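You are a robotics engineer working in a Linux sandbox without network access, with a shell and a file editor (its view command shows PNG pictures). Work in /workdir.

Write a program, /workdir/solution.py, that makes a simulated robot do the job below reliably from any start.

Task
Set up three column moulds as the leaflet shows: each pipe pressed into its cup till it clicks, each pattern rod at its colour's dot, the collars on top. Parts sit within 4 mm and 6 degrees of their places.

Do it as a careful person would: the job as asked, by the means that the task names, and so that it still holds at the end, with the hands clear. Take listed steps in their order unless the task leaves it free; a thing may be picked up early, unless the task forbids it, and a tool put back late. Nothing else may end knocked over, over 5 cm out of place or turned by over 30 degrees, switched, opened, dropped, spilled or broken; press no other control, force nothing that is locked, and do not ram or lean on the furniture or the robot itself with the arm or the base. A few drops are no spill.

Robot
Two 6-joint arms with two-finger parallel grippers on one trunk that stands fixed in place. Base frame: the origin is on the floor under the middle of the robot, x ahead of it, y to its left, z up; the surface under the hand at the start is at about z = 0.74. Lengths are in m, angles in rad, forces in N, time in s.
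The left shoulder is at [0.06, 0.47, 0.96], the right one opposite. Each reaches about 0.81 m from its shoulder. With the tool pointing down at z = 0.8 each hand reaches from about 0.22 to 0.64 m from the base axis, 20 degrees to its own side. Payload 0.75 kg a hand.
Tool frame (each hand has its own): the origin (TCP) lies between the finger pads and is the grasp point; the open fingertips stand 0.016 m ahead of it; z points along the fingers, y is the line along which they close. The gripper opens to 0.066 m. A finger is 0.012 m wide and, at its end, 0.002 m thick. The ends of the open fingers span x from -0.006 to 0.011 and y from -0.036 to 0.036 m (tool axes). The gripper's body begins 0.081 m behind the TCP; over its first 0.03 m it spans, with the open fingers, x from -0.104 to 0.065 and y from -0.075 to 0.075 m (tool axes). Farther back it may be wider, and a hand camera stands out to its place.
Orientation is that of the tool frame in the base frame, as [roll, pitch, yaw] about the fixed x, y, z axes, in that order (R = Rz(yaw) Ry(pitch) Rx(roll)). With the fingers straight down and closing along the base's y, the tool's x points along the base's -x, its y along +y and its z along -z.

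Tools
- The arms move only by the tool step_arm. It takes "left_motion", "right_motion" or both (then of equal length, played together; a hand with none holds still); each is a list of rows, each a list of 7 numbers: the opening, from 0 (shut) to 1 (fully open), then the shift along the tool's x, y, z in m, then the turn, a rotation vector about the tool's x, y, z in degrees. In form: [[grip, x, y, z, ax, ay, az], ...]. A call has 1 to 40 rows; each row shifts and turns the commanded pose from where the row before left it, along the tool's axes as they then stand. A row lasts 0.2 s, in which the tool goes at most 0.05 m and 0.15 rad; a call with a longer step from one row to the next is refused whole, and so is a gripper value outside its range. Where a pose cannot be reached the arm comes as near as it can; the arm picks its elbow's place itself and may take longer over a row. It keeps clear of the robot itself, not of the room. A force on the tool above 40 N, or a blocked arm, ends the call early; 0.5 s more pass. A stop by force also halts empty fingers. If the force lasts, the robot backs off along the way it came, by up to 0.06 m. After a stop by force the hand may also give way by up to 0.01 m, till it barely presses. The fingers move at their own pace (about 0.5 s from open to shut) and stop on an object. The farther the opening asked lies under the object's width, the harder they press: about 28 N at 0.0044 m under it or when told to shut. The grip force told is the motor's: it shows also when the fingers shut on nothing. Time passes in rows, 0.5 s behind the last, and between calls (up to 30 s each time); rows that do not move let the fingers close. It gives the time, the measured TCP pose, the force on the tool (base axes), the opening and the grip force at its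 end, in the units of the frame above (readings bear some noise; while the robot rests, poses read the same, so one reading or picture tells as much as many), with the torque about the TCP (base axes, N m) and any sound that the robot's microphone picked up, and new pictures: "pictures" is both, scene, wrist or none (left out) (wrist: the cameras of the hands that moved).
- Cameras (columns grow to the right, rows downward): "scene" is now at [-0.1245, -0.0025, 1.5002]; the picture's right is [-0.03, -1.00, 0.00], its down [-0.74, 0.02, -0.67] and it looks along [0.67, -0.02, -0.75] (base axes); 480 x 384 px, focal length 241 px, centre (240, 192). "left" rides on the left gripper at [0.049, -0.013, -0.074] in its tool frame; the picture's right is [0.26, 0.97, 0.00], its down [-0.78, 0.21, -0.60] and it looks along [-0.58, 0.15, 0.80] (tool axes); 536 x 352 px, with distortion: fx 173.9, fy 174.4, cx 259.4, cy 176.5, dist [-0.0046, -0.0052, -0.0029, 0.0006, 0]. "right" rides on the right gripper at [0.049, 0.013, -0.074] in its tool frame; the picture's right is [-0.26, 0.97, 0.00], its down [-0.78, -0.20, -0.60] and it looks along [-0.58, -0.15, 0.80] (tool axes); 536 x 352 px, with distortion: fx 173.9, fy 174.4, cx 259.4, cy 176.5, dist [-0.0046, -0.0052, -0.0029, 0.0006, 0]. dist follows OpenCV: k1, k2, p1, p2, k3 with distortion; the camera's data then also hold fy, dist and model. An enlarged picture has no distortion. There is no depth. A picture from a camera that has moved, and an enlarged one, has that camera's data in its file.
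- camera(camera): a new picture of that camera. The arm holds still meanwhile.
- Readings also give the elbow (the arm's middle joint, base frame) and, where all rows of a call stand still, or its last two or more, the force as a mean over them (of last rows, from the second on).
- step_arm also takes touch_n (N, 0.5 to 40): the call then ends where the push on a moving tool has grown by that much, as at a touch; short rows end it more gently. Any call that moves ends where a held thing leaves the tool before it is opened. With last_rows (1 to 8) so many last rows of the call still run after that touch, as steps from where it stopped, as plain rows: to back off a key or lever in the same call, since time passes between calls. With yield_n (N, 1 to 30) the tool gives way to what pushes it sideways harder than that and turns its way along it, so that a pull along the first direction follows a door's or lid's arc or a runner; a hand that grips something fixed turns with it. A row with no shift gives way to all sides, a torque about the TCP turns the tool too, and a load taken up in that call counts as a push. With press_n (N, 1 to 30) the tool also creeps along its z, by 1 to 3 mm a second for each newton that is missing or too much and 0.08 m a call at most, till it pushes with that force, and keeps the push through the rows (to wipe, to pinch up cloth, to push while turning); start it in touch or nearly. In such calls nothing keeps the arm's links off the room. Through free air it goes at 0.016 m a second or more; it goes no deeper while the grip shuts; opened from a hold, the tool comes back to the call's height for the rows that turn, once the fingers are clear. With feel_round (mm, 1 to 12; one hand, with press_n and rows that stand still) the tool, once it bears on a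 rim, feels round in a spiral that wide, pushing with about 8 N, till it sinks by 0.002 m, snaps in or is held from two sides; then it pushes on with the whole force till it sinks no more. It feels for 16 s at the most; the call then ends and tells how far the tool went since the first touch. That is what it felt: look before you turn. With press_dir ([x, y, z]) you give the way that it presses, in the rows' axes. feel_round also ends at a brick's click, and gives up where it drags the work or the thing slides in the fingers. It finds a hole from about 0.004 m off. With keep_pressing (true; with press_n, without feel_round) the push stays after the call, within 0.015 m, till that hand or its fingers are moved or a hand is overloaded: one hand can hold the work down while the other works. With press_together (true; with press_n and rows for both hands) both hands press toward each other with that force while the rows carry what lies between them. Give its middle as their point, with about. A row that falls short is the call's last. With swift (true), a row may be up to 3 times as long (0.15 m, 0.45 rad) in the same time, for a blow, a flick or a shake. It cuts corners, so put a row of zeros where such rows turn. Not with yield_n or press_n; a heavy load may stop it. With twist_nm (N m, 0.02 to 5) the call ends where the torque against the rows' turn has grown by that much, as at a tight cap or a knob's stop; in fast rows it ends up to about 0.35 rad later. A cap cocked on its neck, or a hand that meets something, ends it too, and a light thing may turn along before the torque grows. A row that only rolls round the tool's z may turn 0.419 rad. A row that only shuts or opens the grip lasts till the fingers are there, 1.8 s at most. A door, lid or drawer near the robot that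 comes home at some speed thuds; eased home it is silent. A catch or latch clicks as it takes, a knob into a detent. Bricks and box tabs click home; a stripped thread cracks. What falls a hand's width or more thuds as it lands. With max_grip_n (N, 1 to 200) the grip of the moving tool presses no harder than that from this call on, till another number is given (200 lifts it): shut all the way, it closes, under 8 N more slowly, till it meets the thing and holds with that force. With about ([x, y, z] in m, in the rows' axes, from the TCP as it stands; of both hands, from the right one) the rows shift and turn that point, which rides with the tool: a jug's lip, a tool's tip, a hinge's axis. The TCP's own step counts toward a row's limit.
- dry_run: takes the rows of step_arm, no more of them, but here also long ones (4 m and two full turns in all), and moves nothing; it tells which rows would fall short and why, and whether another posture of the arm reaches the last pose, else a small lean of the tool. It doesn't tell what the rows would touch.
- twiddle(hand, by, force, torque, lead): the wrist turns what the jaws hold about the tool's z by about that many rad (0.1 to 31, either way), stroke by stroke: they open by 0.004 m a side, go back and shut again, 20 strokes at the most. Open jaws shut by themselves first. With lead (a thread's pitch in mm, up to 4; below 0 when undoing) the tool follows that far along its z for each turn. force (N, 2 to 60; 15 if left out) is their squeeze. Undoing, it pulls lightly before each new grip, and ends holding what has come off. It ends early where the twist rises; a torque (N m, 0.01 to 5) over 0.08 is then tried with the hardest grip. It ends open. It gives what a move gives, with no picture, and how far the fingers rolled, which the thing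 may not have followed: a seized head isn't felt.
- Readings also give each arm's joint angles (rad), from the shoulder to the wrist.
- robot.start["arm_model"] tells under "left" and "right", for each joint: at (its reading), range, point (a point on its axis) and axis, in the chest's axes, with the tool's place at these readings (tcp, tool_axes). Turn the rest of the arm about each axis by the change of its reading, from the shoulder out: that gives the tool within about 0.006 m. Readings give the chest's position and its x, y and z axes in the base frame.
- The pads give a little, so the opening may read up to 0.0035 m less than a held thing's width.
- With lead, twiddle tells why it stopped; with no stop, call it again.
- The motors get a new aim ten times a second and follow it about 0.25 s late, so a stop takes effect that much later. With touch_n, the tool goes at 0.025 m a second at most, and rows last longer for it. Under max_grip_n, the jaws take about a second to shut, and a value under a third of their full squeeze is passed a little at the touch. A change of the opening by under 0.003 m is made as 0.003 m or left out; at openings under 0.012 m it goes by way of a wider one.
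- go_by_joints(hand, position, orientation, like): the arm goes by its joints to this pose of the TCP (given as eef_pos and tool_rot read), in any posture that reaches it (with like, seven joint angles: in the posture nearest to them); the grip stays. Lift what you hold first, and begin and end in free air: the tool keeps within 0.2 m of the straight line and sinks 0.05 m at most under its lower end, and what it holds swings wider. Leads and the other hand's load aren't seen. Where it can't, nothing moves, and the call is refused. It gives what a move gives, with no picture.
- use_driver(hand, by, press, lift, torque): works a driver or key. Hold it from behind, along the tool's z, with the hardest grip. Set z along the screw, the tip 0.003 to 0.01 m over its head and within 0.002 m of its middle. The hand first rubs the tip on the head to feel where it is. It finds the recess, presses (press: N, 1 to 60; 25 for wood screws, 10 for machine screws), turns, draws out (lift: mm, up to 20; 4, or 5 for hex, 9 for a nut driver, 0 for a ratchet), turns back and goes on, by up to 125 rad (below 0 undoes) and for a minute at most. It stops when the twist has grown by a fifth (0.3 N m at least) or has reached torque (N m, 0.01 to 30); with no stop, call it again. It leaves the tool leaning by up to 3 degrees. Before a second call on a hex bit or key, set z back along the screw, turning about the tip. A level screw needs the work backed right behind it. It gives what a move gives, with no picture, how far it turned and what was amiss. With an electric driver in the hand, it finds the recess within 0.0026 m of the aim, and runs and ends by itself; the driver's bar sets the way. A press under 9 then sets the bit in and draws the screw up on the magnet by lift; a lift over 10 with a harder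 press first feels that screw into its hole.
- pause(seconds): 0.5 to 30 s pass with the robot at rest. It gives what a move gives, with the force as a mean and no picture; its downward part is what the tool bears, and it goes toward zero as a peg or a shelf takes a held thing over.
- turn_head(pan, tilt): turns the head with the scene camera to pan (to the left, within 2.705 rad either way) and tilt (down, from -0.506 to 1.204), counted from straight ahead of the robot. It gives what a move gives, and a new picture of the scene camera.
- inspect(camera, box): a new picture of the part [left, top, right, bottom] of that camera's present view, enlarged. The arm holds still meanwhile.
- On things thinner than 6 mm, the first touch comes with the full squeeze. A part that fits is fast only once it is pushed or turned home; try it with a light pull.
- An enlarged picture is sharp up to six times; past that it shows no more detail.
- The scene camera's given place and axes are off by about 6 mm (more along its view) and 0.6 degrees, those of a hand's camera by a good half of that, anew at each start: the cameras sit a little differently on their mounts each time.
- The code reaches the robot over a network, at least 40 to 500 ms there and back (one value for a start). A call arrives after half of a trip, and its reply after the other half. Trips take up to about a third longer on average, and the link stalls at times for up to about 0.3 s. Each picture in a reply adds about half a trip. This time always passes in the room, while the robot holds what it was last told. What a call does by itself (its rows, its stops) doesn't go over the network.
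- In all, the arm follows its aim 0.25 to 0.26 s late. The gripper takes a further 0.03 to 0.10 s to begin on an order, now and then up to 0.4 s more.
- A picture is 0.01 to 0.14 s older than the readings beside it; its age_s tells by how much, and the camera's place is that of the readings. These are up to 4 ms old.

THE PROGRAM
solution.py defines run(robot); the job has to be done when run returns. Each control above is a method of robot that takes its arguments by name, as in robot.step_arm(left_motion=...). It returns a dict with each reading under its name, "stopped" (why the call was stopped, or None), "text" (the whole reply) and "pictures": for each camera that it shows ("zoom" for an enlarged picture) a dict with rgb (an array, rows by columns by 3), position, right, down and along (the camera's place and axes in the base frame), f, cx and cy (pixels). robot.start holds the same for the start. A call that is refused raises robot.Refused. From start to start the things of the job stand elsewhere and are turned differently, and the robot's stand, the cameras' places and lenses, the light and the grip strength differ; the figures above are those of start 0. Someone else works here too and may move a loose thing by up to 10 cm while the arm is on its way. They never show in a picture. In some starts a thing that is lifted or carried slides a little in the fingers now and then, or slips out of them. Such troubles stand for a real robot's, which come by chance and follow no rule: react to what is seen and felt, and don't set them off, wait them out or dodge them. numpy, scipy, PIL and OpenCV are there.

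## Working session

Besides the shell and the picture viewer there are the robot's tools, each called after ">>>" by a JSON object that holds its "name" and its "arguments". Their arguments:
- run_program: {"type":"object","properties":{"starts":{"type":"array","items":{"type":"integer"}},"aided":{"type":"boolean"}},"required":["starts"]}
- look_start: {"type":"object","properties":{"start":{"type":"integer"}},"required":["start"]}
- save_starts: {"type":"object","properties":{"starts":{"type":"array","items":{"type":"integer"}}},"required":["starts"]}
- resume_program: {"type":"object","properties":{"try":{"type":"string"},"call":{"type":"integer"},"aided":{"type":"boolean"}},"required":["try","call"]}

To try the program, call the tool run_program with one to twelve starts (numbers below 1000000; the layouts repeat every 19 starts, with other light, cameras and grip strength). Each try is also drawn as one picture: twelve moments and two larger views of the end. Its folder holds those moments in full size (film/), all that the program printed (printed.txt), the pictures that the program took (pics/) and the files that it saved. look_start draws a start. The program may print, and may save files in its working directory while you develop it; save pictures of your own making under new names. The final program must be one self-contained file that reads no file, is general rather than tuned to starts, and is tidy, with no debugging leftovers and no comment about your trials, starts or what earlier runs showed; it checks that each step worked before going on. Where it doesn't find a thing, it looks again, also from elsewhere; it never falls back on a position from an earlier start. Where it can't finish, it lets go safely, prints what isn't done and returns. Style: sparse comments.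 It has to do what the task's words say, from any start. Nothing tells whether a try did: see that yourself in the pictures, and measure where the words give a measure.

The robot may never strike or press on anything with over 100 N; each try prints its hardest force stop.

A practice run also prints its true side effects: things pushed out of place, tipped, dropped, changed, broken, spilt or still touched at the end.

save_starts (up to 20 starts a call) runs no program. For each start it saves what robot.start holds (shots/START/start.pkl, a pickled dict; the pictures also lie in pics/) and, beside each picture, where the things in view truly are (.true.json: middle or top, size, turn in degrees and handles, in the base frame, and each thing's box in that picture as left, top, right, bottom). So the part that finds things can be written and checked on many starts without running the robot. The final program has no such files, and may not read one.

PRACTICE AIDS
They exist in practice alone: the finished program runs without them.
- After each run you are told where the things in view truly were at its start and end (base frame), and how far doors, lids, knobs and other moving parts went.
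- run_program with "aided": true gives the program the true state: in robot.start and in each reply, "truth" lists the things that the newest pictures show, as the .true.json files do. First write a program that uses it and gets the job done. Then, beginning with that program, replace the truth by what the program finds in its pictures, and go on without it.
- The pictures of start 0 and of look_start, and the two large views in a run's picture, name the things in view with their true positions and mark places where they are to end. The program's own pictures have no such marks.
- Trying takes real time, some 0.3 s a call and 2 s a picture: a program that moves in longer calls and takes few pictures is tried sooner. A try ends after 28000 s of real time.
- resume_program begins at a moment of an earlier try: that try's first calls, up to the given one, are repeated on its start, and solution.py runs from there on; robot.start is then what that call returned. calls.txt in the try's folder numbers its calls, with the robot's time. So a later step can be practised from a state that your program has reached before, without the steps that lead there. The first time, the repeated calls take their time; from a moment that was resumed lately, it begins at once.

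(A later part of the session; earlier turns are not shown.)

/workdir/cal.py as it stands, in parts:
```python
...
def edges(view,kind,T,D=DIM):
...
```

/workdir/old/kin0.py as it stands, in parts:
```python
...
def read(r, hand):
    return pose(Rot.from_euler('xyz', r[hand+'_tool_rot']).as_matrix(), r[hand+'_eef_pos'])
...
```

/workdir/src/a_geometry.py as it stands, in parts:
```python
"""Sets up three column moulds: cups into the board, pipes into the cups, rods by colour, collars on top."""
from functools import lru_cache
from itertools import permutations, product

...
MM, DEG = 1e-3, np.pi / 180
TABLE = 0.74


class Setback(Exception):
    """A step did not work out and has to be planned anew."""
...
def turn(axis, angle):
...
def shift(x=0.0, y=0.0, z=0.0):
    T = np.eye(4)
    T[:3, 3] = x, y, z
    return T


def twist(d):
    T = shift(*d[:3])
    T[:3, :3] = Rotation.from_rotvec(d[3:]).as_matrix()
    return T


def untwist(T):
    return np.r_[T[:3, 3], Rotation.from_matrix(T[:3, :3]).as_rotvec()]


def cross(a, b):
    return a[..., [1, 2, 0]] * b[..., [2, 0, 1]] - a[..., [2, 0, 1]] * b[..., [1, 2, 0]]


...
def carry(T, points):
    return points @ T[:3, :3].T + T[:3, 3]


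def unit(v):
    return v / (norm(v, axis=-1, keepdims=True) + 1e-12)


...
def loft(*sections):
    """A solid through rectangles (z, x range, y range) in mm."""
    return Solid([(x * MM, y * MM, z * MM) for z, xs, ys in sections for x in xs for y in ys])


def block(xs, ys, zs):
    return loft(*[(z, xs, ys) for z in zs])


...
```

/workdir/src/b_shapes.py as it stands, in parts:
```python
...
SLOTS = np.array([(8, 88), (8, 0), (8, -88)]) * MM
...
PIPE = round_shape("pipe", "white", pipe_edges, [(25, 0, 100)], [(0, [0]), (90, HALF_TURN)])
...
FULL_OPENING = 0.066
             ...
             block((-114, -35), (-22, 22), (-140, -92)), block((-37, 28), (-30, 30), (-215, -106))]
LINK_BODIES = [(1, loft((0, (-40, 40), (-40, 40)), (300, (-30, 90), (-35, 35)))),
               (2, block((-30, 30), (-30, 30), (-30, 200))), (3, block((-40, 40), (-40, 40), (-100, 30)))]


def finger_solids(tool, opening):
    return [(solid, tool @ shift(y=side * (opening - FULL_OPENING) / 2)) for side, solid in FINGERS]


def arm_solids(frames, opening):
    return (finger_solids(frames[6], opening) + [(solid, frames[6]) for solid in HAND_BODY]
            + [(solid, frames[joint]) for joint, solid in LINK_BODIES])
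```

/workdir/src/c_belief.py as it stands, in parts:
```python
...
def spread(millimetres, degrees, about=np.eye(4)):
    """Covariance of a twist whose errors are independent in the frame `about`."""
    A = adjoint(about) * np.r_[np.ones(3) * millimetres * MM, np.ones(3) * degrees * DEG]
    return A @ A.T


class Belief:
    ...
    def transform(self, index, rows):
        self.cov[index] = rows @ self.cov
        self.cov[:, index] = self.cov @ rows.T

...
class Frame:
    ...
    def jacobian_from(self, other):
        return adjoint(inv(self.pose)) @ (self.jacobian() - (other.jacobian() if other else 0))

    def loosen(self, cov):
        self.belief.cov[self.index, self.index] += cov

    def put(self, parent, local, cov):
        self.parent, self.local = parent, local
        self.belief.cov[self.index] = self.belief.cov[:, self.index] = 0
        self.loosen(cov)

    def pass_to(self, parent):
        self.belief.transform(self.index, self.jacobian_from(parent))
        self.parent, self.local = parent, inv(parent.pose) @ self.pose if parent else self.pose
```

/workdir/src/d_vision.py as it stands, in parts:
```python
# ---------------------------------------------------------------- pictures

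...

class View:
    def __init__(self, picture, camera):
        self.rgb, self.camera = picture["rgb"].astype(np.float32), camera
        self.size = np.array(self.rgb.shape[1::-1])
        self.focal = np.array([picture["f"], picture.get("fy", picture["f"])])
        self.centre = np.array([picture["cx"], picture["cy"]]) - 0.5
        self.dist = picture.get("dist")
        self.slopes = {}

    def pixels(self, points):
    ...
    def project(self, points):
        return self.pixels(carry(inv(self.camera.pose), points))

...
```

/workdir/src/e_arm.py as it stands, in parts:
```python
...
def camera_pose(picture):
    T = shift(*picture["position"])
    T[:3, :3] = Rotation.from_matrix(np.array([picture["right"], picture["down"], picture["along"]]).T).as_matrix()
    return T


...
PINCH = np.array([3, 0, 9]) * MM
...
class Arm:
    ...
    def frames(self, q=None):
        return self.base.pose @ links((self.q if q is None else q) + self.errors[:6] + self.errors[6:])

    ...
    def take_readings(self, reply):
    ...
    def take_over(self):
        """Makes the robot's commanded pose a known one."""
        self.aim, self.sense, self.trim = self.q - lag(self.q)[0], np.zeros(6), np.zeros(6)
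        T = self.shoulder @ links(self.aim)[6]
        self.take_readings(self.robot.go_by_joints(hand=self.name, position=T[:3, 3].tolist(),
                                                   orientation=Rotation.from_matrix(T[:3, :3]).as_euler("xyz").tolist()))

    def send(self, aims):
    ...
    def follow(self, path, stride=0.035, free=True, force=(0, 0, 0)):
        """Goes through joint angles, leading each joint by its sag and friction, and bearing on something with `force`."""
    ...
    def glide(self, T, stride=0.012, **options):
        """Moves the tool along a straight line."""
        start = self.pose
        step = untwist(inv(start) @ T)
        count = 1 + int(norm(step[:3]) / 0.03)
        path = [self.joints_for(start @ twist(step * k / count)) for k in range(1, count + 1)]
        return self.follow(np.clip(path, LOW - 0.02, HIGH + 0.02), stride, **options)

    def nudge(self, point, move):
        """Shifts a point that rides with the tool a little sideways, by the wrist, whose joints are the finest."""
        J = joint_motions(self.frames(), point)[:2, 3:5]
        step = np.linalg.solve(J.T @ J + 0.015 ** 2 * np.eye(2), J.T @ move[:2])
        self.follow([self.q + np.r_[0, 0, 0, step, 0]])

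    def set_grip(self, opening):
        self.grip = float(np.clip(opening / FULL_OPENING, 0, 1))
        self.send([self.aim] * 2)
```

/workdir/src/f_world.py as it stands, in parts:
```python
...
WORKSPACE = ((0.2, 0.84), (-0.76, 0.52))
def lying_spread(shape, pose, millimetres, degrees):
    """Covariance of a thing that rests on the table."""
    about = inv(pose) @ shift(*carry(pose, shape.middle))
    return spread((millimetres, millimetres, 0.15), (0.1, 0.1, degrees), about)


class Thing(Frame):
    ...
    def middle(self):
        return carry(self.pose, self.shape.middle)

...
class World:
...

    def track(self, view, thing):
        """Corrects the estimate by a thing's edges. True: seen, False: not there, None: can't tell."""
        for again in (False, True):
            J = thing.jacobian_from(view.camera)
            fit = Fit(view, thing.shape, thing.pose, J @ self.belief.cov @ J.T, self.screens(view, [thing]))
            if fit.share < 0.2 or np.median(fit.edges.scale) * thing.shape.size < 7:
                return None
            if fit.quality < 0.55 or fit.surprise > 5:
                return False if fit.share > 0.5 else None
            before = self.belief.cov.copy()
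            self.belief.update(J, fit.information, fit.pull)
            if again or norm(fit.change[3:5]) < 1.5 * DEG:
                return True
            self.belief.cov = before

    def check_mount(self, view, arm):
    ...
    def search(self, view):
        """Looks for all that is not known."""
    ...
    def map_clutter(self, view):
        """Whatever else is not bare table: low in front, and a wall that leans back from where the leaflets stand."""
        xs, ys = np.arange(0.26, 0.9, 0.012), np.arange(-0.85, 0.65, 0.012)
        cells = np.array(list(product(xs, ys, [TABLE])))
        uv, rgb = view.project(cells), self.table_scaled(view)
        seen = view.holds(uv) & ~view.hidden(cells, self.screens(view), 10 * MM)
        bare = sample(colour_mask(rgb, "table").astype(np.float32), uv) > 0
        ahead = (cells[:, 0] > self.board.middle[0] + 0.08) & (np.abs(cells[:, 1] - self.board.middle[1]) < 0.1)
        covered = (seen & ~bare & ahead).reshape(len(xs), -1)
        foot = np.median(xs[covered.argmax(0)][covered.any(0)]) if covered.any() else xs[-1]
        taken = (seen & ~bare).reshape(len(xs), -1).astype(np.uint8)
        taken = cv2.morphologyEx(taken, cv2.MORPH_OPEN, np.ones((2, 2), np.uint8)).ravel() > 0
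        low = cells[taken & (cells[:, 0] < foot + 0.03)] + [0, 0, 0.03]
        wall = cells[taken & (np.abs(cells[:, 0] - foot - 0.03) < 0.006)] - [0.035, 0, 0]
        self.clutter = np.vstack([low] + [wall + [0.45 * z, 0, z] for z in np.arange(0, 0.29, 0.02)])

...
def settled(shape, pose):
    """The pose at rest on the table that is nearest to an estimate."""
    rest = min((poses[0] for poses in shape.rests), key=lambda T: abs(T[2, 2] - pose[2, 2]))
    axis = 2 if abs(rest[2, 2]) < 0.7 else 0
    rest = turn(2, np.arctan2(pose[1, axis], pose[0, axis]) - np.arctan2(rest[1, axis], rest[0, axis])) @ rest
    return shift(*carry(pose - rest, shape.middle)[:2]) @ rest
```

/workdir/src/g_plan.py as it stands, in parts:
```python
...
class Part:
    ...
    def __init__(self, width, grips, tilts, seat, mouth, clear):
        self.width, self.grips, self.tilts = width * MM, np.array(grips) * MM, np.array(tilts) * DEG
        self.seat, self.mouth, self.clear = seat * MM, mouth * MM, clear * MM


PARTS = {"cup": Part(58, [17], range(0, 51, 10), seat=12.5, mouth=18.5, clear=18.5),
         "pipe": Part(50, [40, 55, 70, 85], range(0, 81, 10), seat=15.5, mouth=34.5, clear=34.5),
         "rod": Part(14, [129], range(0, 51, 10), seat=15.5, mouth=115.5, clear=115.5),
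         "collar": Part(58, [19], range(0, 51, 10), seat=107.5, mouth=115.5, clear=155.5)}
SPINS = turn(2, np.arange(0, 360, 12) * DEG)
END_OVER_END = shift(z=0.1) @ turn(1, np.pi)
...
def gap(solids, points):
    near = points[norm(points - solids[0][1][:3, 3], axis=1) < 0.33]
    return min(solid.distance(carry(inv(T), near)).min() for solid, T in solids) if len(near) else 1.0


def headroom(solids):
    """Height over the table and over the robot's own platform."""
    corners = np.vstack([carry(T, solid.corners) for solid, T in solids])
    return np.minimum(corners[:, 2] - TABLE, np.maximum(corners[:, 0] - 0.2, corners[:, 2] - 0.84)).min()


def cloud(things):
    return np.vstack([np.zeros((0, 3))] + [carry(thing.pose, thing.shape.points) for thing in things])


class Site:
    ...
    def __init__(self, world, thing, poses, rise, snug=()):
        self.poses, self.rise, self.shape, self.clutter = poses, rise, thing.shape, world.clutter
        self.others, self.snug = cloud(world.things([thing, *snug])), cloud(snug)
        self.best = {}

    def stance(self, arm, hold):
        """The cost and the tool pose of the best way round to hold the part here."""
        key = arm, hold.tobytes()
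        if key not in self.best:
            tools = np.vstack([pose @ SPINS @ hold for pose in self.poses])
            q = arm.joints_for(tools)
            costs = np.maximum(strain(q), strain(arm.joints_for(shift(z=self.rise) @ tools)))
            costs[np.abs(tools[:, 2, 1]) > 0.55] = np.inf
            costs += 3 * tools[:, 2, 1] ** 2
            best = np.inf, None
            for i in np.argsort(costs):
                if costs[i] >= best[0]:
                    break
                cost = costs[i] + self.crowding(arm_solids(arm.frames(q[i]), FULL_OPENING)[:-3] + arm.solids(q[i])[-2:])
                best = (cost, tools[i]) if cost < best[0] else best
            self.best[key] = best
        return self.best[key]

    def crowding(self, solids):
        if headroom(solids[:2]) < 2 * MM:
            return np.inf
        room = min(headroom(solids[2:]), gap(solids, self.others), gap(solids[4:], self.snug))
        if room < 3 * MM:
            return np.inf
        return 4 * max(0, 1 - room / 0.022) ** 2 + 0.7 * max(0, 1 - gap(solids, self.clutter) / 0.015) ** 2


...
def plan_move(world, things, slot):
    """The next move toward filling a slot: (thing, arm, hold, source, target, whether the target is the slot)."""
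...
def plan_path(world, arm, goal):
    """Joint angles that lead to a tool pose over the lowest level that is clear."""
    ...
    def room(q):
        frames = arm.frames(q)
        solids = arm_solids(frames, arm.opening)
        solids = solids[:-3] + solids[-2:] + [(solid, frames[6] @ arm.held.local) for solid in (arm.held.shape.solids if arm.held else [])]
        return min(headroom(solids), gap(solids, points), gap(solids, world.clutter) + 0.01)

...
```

```bash
cd /workdir && export OMP_NUM_THREADS=1 && python3 - <<'E'
import re
def sub(fn,a,b):
    s=open(fn).read(); assert s.count(a)==1,(fn,a,s.count(a)); open(fn,'w').write(s.replace(a,b))
g='src/g_plan.py'
sub(g,"        self.seat, self.mouth, self.clear = seat * MM, mouth * MM, clear * MM\n",
"        self.seat, self.mouth, self.clear = seat * MM, mouth * MM, clear * MM\n        self.gape = np.clip(self.width + 12 * MM, 36 * MM, FULL_OPENING)\n")
sub(g,"np.arange(0, 360, 12) * DEG)","np.arange(0, 360, 5) * DEG)")
sub(g,"self.poses, self.rise, self.shape, self.clutter = poses, rise, thing.shape, world.clutter","self.poses, self.rise, self.gape, self.clutter = poses, rise, PARTS[thing.shape.name].gape, world.clutter")
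sub(g,"costs[np.abs(tools[:, 2, 1]) > 0.55] = np.inf","costs[np.abs(tools[:, 2, 1]) > 0.6] = np.inf")
sub(g,"self.crowding(arm_solids(arm.frames(q[i]), FULL_OPENING)[:-3] + arm.solids(q[i])[-2:])","self.crowding(arm_solids(arm.frames(q[i]), self.gape)[:-1])")
sub(g,"""        if headroom(solids[:2]) < 2 * MM:
            return np.inf
        room = min(headroom(solids[2:]), gap(solids, self.others), gap(solids[4:], self.snug))
        if room < 3 * MM:
            return np.inf
        return 4 * max(0, 1 - room / 0.022) ** 2 + 0.7 * max(0, 1 - gap(solids, self.clutter) / 0.015) ** 2
""","""        tips = headroom(solids[:2])
        room = min(headroom(solids[2:]), gap(solids, self.others), gap(solids[4:], self.snug))
        if tips < -2 * MM or room < 3 * MM:
            return np.inf
        return (4 * max(0, 1 - room / 0.022) ** 2 + 0.7 * max(0, 1 - gap(solids, self.clutter) / 0.015) ** 2
                + 0.4 * max(0, 1 - tips / 0.003))
""")
sub(g,"""        solids = arm_solids(frames, arm.opening)
        solids = solids[:-3] + solids[-2:] + [(solid, frames[6] @ arm.held.local) for solid in (arm.held.shape.solids if arm.held else [])]
""","""        solids = arm_solids(frames, arm.opening)[:-1]
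        if arm.held:
            solids += [(solid, frames[6] @ arm.held.local) for solid in arm.held.shape.solids]
""")
sub('src/b_shapes.py',"""LINK_BODIES = [(1, loft((0, (-40, 40), (-40, 40)), (300, (-30, 90), (-35, 35)))),
               (2, block((-30, 30), (-30, 30), (-30, 200))), (3, block((-40, 40), (-40, 40), (-100, 30)))]
""","""LINK_BODIES = [(3, block((-40, 40), (-40, 40), (-100, 30))), (2, block((-30, 30), (-30, 30), (-30, 200))),
               (1, loft((0, (-40, 40), (-40, 40)), (300, (-30, 90), (-35, 35))))]
""")
sub('src/f_world.py',"""        taken = cv2.morphologyEx(taken, cv2.MORPH_OPEN, np.ones((2, 2), np.uint8)).ravel() > 0
        low = cells[taken & (cells[:, 0] < foot + 0.03)] + [0, 0, 0.03]
        wall = cells[taken & (np.abs(cells[:, 0] - foot - 0.03) < 0.006)] - [0.035, 0, 0]
""","""        taken = cv2.morphologyEx(taken, cv2.MORPH_OPEN, np.ones((2, 2), np.uint8)) > 0
        low = cells[(taken & (xs < foot + 0.03)[:, None]).ravel()] + [0, 0, 0.03]
        behind = taken & ((xs > foot) & (xs < foot + 0.13))[:, None]
        wall = np.c_[xs[behind.argmax(0)] - 0.012, ys, np.full(len(ys), TABLE)][behind.sum(0) > 2]
""")
sub('src/c_belief.py',"""
    def pass_to(self, parent):
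        self.belief.transform(self.index, self.jacobian_from(parent))
        self.parent, self.local = parent, inv(parent.pose) @ self.pose if parent else self.pose
""","")
sub('src/e_arm.py',"""        self.take_readings(self.robot.go_by_joints(hand=self.name, position=T[:3, 3].tolist(),
                                                   orientation=Rotation.from_matrix(T[:3, :3]).as_euler("xyz").tolist()))
""","""        angles = Rotation.from_matrix(T[:3, :3]).as_euler("xyz")
        with suppress(self.robot.Refused):
            self.take_readings(self.robot.go_by_joints(hand=self.name, position=T[:3, 3].tolist(), orientation=angles.tolist()))
""")
sub('src/a_geometry.py',"from functools import lru_cache\n","from contextlib import suppress\nfrom functools import lru_cache\n")
sub('src/a_geometry.py',"TABLE = 0.74\n","TABLE, UP = 0.74, np.array([0.0, 0.0, 1.0])\n")
sub('src/d_vision.py',"class View:\n",'''def stitch(pictures):
    """One picture from enlarged parts of the same view."""
    f = pictures[0]["f"]
    corners = np.vstack([(np.array([(0, 0), p["rgb"].shape[1::-1]]) - [p["cx"], p["cy"]]) * f / p["f"] for p in pictures])
    low, size = corners.min(0), np.ptp(corners, axis=0).astype(int)
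    rgb = np.zeros((size[1], size[0], 3), np.uint8)
    for p in pictures:
        move = (0.5 - np.array([p["cx"], p["cy"]])) * f / p["f"] - low - 0.5
        cv2.warpAffine(p["rgb"], np.c_[np.eye(2) * f / p["f"], move], tuple(size), rgb, cv2.INTER_CUBIC, cv2.BORDER_TRANSPARENT)
    return {"rgb": rgb, "f": f, "cx": -low[0], "cy": -low[1]}


class View:
''')
E
cat > src/h_job.py <<'E'
# ---------------------------------------------------------------- the job

def station(arm, x, y, z):
    """A tool pose that points down, headed away from the shoulder."""
    return shift(x, y, z) @ turn(2, np.arctan2(y - arm.shoulder[1, 3], x - arm.shoulder[0, 3])) @ turn(1, np.pi)


def upright(tool, local, foot):
    """The tool pose near `tool` in which a held part stands upright on the point `foot`."""
    axis = (tool @ local)[:3, 2]
    tool = twist(np.r_[0, 0, 0, unit(cross(axis, UP)) * lean(axis)]) @ tool
    return shift(*foot - (tool @ local)[:3, 3]) @ tool


def lean(axis):
    return np.arccos(np.clip(axis[2], -1, 1))


def over(arm, thing, tool, margin):
    """The tool pose from which the open fingers slide round a thing to `tool`."""
    up = unit(UP - tool[:3, 1] * tool[2, 1])
    tips = carry(tool, np.array([(-0.002, 0, 0.016), (0.008, 0, 0.016)]))
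    return shift(*up * ((cloud([thing]) @ up).max() - (tips @ up).min() + margin)) @ tool


def slip(millimetres, degrees):
    """Covariance of a part that slides and swings between the pads, about the pinch."""
    return lambda local: spread((millimetres, 0.1 * millimetres, millimetres), (0.15 * degrees, degrees, 0.15 * degrees),
                                inv(local) @ shift(*PINCH))


class Job(World):
    def start(self):
        for arm in self.arms:
            arm.take_over()
            self.park(arm)
        picture = self.robot.turn_head(pan=-0.1, tilt=0.86)["pictures"]["scene"]
        self.head.local, self.scene = camera_pose(picture), View(picture, self.eye)
        self.survey()
        for arm in self.arms:
            self.look_out(arm, 0.33, self.board.middle[1] + 0.15 * arm.side)

    # ---- looking

    def enlarged(self, left, top, zoom):
        size = self.scene.size / zoom
        corner = np.clip([left, top], 0, self.scene.size - size)
        return self.robot.inspect(camera="scene", box=np.r_[corner, corner + size].astype(int).tolist())["pictures"]["zoom"]

    def overview(self):
        uv = self.scene.project(np.array(list(product(*WORKSPACE, (TABLE, TABLE + 0.14)))))
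        low, high, tile = np.maximum(uv.min(0), 0), np.minimum(uv.max(0), self.scene.size), self.scene.size / 3
        starts = [np.linspace(a, b - size, int(np.ceil((b - a) / (size - 3)))) for a, b, size in zip(low, high, tile)]
        return View(stitch([self.enlarged(left, top, 3) for left, top in product(*starts)]), self.eye)

    def close_up(self, point):
        return View(self.enlarged(*self.scene.project(point[None])[0] - self.scene.size / 12, 6), self.eye)

    def hand_view(self, arm):
        return View(self.robot.camera(camera=arm.name)["pictures"][arm.name], arm.camera)

    def held(self):
        return [arm.held for arm in self.arms if arm.held]

    def survey(self, doubted=()):
        view = self.overview()
        for thing in self.things(self.held()):
            seen = self.track(view, thing)
            if thing is not self.board and (seen is False or thing in doubted and not seen):
                thing.known, thing.slot = False, None
        self.search(view)
        if self.board.known and not len(self.clutter):
            self.map_clutter(view)

    def look(self, arm, first=()):
        """Corrects all estimates by the hand's camera. Returns what was seen of each thing."""
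        view = self.hand_view(arm)
        if not arm.held:
            self.check_mount(view, arm)
        seen = {arm.held: self.check_hold(view, arm)} if arm.held else {}
        for thing in [self.board, *first] + self.things([self.board, *first, arm.held]):
            seen[thing] = self.track(view, thing)
        return seen

    def look_out(self, arm, x, y):
        y = arm.side * max(arm.side * y, 0.02)
        self.travel(arm, station(arm, x, y, 1.0))
        self.look(arm)

    def check_hold(self, view, arm):
        thing = arm.held
        for amount in ((0.2, 0.4), (2, 4), (6, 14)):
            before = self.belief.cov.copy()
            thing.loosen(slip(*amount)(thing.local))
            seen = self.track(view, thing, 3.5)
            if seen:
                return True
            self.belief.cov = before
        return seen

    def watch(self, arm):
        """Measures a held part against what is round it, from the hand and from the head."""
        self.look(arm)
        view = self.close_up(arm.held.pose[:3, 3])
        for thing in self.things([arm.held]):
            self.track(view, thing)
        self.check_hold(view, arm)

    # ---- moving

    def park(self, arm):
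        goal = station(arm, 0.27, 0.6 * arm.side, 1.05)
        if norm(goal[:3, 3] - arm.pose[:3, 3]) > 0.06:
            arm.follow(plan_path(self, arm, goal))

    def travel(self, arm, goal):
        self.park(self.arms[arm is self.arms[0]])
        arm.follow(plan_path(self, arm, goal))

    def pick(self, arm, thing, tool):
        part = PARTS[thing.shape.name]
        sunk = max(0, 2.5 * MM - headroom(finger_solids(tool, part.gape)[:2]))
        hold = inv(thing.pose) @ tool @ shift(z=-sunk / max(-tool[2, 2], 0.5))
        arm.grip = part.gape / FULL_OPENING
        self.travel(arm, over(arm, thing, thing.pose @ hold, 0.035))
        for margin in (0.007, None):
            for attempt in range(4):
                seen = self.look(arm, [thing])
                if not seen[thing]:
                    self.survey([thing])
                    raise Setback(f"a {thing.shape.name} is not where it was")
                if attempt == 0 and margin:
                    goal = over(arm, thing, thing.pose @ hold, margin)
                elif attempt == 0:
                    goal = thing.pose @ hold
                else:
                    goal = over(arm, thing, thing.pose @ hold, margin) if margin else thing.pose @ hold
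                    miss = untwist(inv(arm.pose @ shift(*PINCH)) @ goal @ shift(*PINCH))
                    if (np.abs(miss) < np.r_[2 * MM, 1.3 * MM, 2 * MM, [2 * DEG] * 3]).all():
                        break
                arm.glide(goal)
        arm.set_grip(0)
        if not -5 * MM < arm.opening - part.width < 2.5 * MM:
            raise Setback(f"the fingers missed a {thing.shape.name}")
        local = inv(arm.pose) @ thing.pose
        if thing.shape is PIPE and local[2, 2] > 0:
            local = local @ END_OVER_END
        pinch = shift(*PINCH)
        local = pinch @ twist(np.r_[0, 0, 0, cross(local[:3, 2], unit(local[:3, 2] * [1, 0, 1]))]) @ inv(pinch) @ local
        local[1, 3] = 0
        thing.put(arm, local, spread((1.5, 0.5, 1.5), (0.6, 2.5, 0.6), inv(local) @ pinch))
        arm.held, thing.slot, thing.moves = thing, None, thing.moves + 1
        arm.glide(shift(z=0.03) @ arm.pose)
        self.look(arm)

    def line_up(self, arm, foot, tolerance):
        """Brings the held part upright to the point foot(), till the pictures agree."""
        thing = arm.held
        for attempt in range(8):
            miss = foot() - thing.pose[:3, 3]
            settled_in = abs(miss[2]) < 2 * MM and lean(thing.pose[:3, 2]) < 1.5 * DEG and norm(miss[:2]) < 3 * MM
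            if settled_in and norm(miss[:2]) < tolerance * (1 + attempt / 6):
                return
            if settled_in:
                arm.nudge(thing.pose[:3, 3], miss)
            else:
                arm.glide(upright(arm.pose, thing.local, foot()))
            self.watch(arm)

    def bring(self, arm, site, foot):
        tool = site.stance(arm, inv(arm.held.local))[1]
        if tool is None:
            raise Setback(f"a {arm.held.shape.name} is badly held")
        self.travel(arm, upright(tool, arm.held.local, foot + 0.022 * UP))
        self.watch(arm)

    def release(self, arm, parent, local, cov):
        thing = arm.held
        arm.set_grip(PARTS[thing.shape.name].gape)
        arm.held = None
        thing.put(parent, local, cov)
        self.look(arm, [thing])
        arm.glide(over(arm, thing, arm.pose, 0.03))

    def set_down(self, arm, site):
        thing, spot = arm.held, site.poses[0][:3, 3]
        self.bring(arm, site, spot + 0.01 * UP)
        self.line_up(arm, lambda: spot + 0.005 * UP, 4 * MM)
        arm.glide(shift(z=TABLE - thing.pose[2, 3] - 2 * MM) @ arm.pose, free=False)
        self.look(arm)
        pose = settled(thing.shape, thing.pose)
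        self.release(arm, None, pose, lying_spread(thing.shape, pose, 1.5, 1))

    def seated(self, slot, name):
        return next((thing for thing in self.things() if thing.slot == slot and thing.shape.name == name), None)

    def axis_point(self, slot, height, names=("pipe", "cup")):
        """The point at a height on the axis of what already stands in a slot."""
        point = carry(self.board.pose, np.r_[SLOTS[slot], height])
        socket = next(filter(None, [self.seated(slot, name) for name in names]), None)
        if socket:
            point[:2] = carry(socket.pose, (height - PARTS[socket.shape.name].seat) * UP)[:2]
        return point

    def fit(self, arm, site, slot):
        thing, part = arm.held, PARTS[arm.held.shape.name]

        def height():
            return carry(inv(self.board.pose), thing.pose[:3, 3])[2]

        self.bring(arm, site, self.axis_point(slot, part.clear))
        if part.clear > part.mouth:
            self.line_up(arm, lambda: self.axis_point(slot, part.clear + 4 * MM, ["rod"]), 1 * MM)
        for _ in range(4):
            self.line_up(arm, lambda: self.axis_point(slot, part.mouth + 3 * MM), 0.4 * MM)
            arm.glide(shift(z=max(part.seat - 2 * MM, part.mouth - 9 * MM) - height()) @ arm.pose, 0.004, free=False)
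            self.watch(arm)
            if height() < part.mouth - 3 * MM:
                break
        else:
            raise Setback(f"a {thing.shape.name} did not go in")
        for _ in range(6):
            if height() < part.seat + 1 * MM:
                break
            level = max(part.seat - 2 * MM, height() - 0.035)
            arm.glide(upright(arm.pose, thing.local, self.axis_point(slot, level)), 0.008, free=False)
            self.watch(arm)
            if thing.shape is PIPE:
                break
        if thing.shape is PIPE:
            for force in (4, 8, 12, 16, 20, 25, 30):
                words = arm.follow([arm.q], free=False, force=-force * UP)
                self.watch(arm)
                if "click" in words:
                    break
            arm.follow([arm.q], free=False, force=-2 * UP)
        local = shift(*carry(inv(self.board.pose), thing.pose[:3, 3])[:2], min(height(), part.seat + 3 * MM))
        self.release(arm, self.board, local, spread((1, 1, 3), 1))
        thing.slot = slot
        self.look(arm, [thing])

    def next_move(self):
        def distance(slot):
            return min(norm(self.axis_point(slot, 0, ()) - arm.shoulder[:3, 3]) for arm in self.arms)

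        for name, slot in product(PARTS, sorted(range(3), key=distance, reverse=True)):
            if not self.seated(slot, name):
                things = [thing for thing in self.things() if thing.shape.name == name and thing.slot is None
                          and (name != "rod" or thing.shape.tint == self.dots[slot])]
                return slot, things

    def work(self):
        self.start()
        for _ in range(24):
            step = self.next_move()
            if not step:
                break
            slot, things = step
            thing, arm, hold, source, target, final = plan_move(self, things, slot)
            try:
                self.pick(arm, thing, source.stance(arm, hold)[1])
                self.fit(arm, target, slot) if final else self.set_down(arm, target)
            except Setback as why:
                print("setback:", why)
                if arm.held:
                    return
        for arm in self.arms:
            self.park(arm)


def run(robot):
    Job(robot).work()
E
python3 - <<'E'
def sub(fn,a,b):
    s=open(fn).read(); assert s.count(a)==1,(fn,a,s.count(a)); open(fn,'w').write(s.replace(a,b))
sub('/workdir/src/f_world.py','def track(self, view, thing):','def track(self, view, thing, surprise=5):')
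sub('/workdir/src/f_world.py','fit.surprise > 5:','fit.surprise > surprise:')
E
cat > src/z_dev.py <<'E'
import pickle as _pickle, time as _time, traceback as _tb, sys as _sys
_run = run
_LOG = [None]
class _Log:
    def __init__(s, robot):
        s._r = robot; s.Refused = robot.Refused; s.start = robot.start; s._f = open('log.pkl', 'wb'); s._n = 0; s._t = _time.time()
        s._put('start', {}, robot.start); _LOG[0] = s
    def _put(s, name, kw, r):
        if isinstance(r, dict):
            r = dict(r); r['pictures'] = {c: {k: (cv2.imencode('.png', v)[1] if k == 'rgb' else v) for k, v in p.items()} for c, p in (r.get('pictures') or {}).items()}
        _pickle.dump((name, kw, r, _time.time() - s._t), s._f); s._f.flush()
    def __getattr__(s, name):
        def f(**kw):
            s._n += 1
            try: r = getattr(s._r, name)(**kw)
            except s.Refused as e:
                s._put(name, kw, str(e)); raise
            s._put(name, kw, r); return r
        return f
def _note(kind, **kw):
    if _LOG[0]: _LOG[0]._put('#' + kind, kw, None)
def _stack():
    f = _sys._getframe(2); out = []
    while f: out.append(f.f_code.co_name); f = f.f_back
    return [n for n in out[::-1] if n not in ('run', 'work', '<module>', 'g', '<lambda>', '_track', '_follow')][-5:]
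_Fit = Fit; _last = [None]
class Fit(_Fit):
    def __init__(s, *a, **k): _Fit.__init__(s, *a, **k); _last[0] = s
_track0 = World.track
def _track(w, view, thing, *a, **k):
    r = _track0(w, view, thing, *a, **k); f = _last[0]
    if f.share > 0.05:
        A = [w.board] + w.parts; J = thing.jacobian_from(w.board)
        _note('track', i=A.index(thing), r=r, q=f.quality, share=f.share, surprise=f.surprise, pose=thing.pose, fit=f.pose, cam=view.camera.pose, board=w.board.pose,
              held=thing.local if thing.parent in w.arms else None, slot=thing.slot, uv=f.edges.uv.astype('f4'), found=f.found, sd=np.sqrt(np.abs(np.diag(J @ w.belief.cov @ J.T))), size=view.size, stack=_stack())
    return r
World.track = _track
_follow0 = Arm.follow
def _follow(a, path, *r, **k):
    q0, T0, trim = a.q, a.pose, a.trim.copy()
    try: return _follow0(a, path, *r, **k)
    finally: _note('follow', arm=a.name, q0=q0, want=np.array(path[-1]), q=a.q, aim=a.aim, sense=a.sense, trim=trim, T0=T0, T=a.pose, Twant=a.frames(np.array(path[-1]))[6], k=k, err=a.errors, stack=_stack())
Arm.follow = _follow
def run(robot):
    try: _run(_Log(robot))
    except Exception: print(_tb.format_exc()[-900:])
E
cat > build.py <<'E'
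import sys,os,glob
from dev import source
s=source('[a-y]')
if 'final' not in sys.argv: s+='\n\n'+open('src/z_dev.py').read()
for a in sys.argv[1:]:
    if a.endswith('.py'): s+='\n\n'+open(a).read()
compile(s,'solution.py','exec'); open('solution.py','w').write(s)
os.makedirs('builds',exist_ok=True); n=max(int(os.path.basename(r)[:3]) for r in glob.glob('runs/*'))+1; open(f'builds/{n:03d}.py','w').write(s); print('built for run',n,len(s.splitlines()),'lines')
E
python3 build.py; timeout 300 python3 t_plan.py 5 12 14
```

```text
built for run 9 1316 lines
5 t9 cup0:r t0 h17 0.0/0.0 | cup1:r t30 h17 0.1/0.2 | cup2:r t30 h17 0.3/0.3 | pip0:r t50 h40 0.3/0.3 | pip~:l t60 h40 0.1/0.4 | pip1:r t0 h85 0.0/0.0 | pip~:l t80 h85 1.7/0.5 | pip2:r t0 h85 0.0/0.0 | rod0:r t10 h129 0.0/0.0 | rod1:r t10 h129 0.0/0.0 | rod2:r t0 h129 0.0/0.0 | col0:r t10 h19 0.0/0.0 | col1:r t20 h19 0.0/0.0 | col2:r t20 h19 0.5/0.0
12 t17 cup0:r t10 h17 0.0/0.0 | cup1:r t0 h17 0.0/0.0 | cup2:r t40 h17 0.5/1.0 | pip~:l t50 h40 0.2/0.3 | pip0:r t10 h55 0.0/0.0 | pip~:l t50 h85 0.2/0.3 | pip1:r t0 h85 0.0/0.0 | pip~:l t80 h70 2.2/0.5 | pip2:r t10 h85 0.0/0.0 | rod0:r t20 h129 0.0/0.1 | rod1:r t20 h129 0.4/0.0 | rod2:r t10 h129 0.0/0.0 | col0:r t20 h19 0.1/0.0 | col1:r t10 h19 0.1/0.0 | col2:r t0 h19 0.1/0.0
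14 t11 cup0:r t0 h17 0.0/0.0 | cup1:r t20 h17 0.0/0.1 | cup2:r t30 h17 0.0/0.3 | pip0:r t60 h40 0.6/0.4 | pip~:l t60 h40 0.1/0.4 | pip1:r t0 h85 0.0/0.0 | pip~:l t80 h85 1.8/0.5 | pip2:r t0 h85 0.0/0.0 | rod0:r t20 h129 0.1/0.0 | rod1:r t10 h129 0.0/0.0 | rod2:r t0 h129 0.0/0.0 | col0:r t10 h19 0.0/0.0 | col1:r t0 h19 0.0/0.0 | col2:r t50 h19 1.8/0.4
```

>>> {"name": "run_program", "arguments": {"starts": [6,3], "aided": true}}

```text
start 6: the program ran to its end; ended at 169 s after 125 calls; force stops 0; side effects: column cup is still touched; picture: runs/009_start6/film.png
truly, at the start (base frame, m): end cup middle [0.35, -0.234, 0.751], turned 116.0 degrees; red pattern rod middle [0.468, -0.529, 0.81], turned -87.0 degrees; pouring collar middle [0.422, -0.647, 0.754], turned -79.0 degrees; end cup middle [0.417, -0.096, 0.751], turned -105.0 degrees; blue pattern rod middle [0.634, -0.442, 0.81], turned 122.0 degrees; pouring collar middle [0.517, -0.621, 0.754], turned -75.0 degrees; end cup middle [0.624, -0.165, 0.751], turned 155.0 degrees; yellow pattern rod middle [0.279, -0.54, 0.81], turned 155.0 degrees; pouring collar middle [0.62, -0.562, 0.754], turned -118.0 degrees; mould pipe middle [0.429, 0.033, 0.765], turned 118.0 degrees; mould pipe middle [0.535, 0.012, 0.765], turned 16.0 degrees; mould pipe middle [0.627, 0.007, 0.765], turned -126.0 degrees; letter t middle [0.562, 0.124, 0.759], turned -90.0 degrees; brass letter holder middle [0.453, 0.25, 0.76], turned -90.0 degrees; letter r middle [0.562, 0.166, 0.759], turned -90.0 degrees; letter r middle [0.562, 0.208, 0.759], turned -90.0 degrees
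truly, at the end (base frame, m): end cup middle [0.504, -0.235, 0.79], turned 94.0 degrees; red pattern rod middle [0.468, -0.529, 0.81], turned -87.0 degrees; pouring collar middle [0.422, -0.647, 0.754], turned -79.0 degrees; end cup middle [0.417, -0.096, 0.751], turned -105.0 degrees; blue pattern rod middle [0.634, -0.442, 0.81], turned 122.0 degrees; pouring collar middle [0.517, -0.621, 0.754], turned -75.0 degrees; end cup middle [0.624, -0.165, 0.751], turned 155.0 degrees; yellow pattern rod middle [0.279, -0.54, 0.81], turned 155.0 degrees; pouring collar middle [0.62, -0.562, 0.754], turned -118.0 degrees; mould pipe middle [0.429, 0.033, 0.765], turned 118.0 degrees; mould pipe middle [0.535, 0.012, 0.765], turned 16.0 degrees; mould pipe middle [0.627, 0.007, 0.765], turned -126.0 degrees; column leaflet middle [0.804, -0.375, 0.873], turned -88.0 degrees; letter t middle [0.562, 0.124, 0.759], turned -90.0 degrees; letter e middle [0.606, 0.124, 0.759], turned -90.0 degrees; steel thumb nut middle [0.664, 0.134, 0.754], turned 90.0 degrees
setback: a cup did not go in

start 3: the program ran to its end; ended at 226 s after 229 calls; force stops 1, the hardest at 50 N; side effects: column cup is still touched; picture: runs/009_start3/film.png
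truly, at the start (base frame, m): end cup middle [0.374, -0.123, 0.751], turned -85.0 degrees; red pattern rod middle [0.521, -0.357, 0.81], turned 32.0 degrees; pouring collar middle [0.305, -0.434, 0.754], turned 133.0 degrees; end cup middle [0.41, -0.033, 0.751], turned 76.0 degrees; blue pattern rod middle [0.652, -0.333, 0.81], turned -128.0 degrees; pouring collar middle [0.476, -0.446, 0.754], turned 175.0 degrees; end cup middle [0.637, -0.128, 0.751], turned -141.0 degrees; yellow pattern rod middle [0.388, -0.313, 0.81], turned -123.0 degrees; pouring collar middle [0.637, -0.445, 0.754], turned -141.0 degrees; mould pipe middle [0.336, 0.135, 0.765], turned 31.0 degrees; mould pipe middle [0.555, 0.046, 0.79], turned -100.0 degrees; mould pipe middle [0.634, 0.073, 0.79], turned -91.0 degrees
truly, at the end (base frame, m): end cup middle [0.518, -0.082, 0.763], turned -75.0 degrees; red pattern rod middle [0.521, -0.357, 0.81], turned 32.0 degrees; pouring collar middle [0.305, -0.434, 0.754], turned 133.0 degrees; end cup middle [0.518, -0.17, 0.763], turned 96.0 degrees; blue pattern rod middle [0.652, -0.333, 0.81], turned -128.0 degrees; pouring collar middle [0.476, -0.446, 0.754], turned 175.0 degrees; end cup middle [0.523, -0.265, 0.769], turned 125.0 degrees; yellow pattern rod middle [0.388, -0.313, 0.81], turned -123.0 degrees; pouring collar middle [0.637, -0.445, 0.754], turned -141.0 degrees; mould pipe middle [0.336, 0.135, 0.765], turned 31.0 degrees; mould pipe middle [0.555, 0.046, 0.79], turned -100.0 degrees; mould pipe middle [0.634, 0.073, 0.79], turned -91.0 degrees; column leaflet middle [0.813, -0.237, 0.873], turned -89.0 degrees; mint lip balm middle [0.464, -0.604, 0.776], turned 10.0 degrees; honey lip balm middle [0.418, -0.604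, 0.776], turned -40.0 degrees; rose lip balm middle [0.372, -0.604, 0.776], turned -90.0 degrees
setback: the right arm was stopped: stopped in row 4 (right hand): the force on the tool passed its limit at 50 N (the readings are from after the stop); the commanded pose is now the measured one
```

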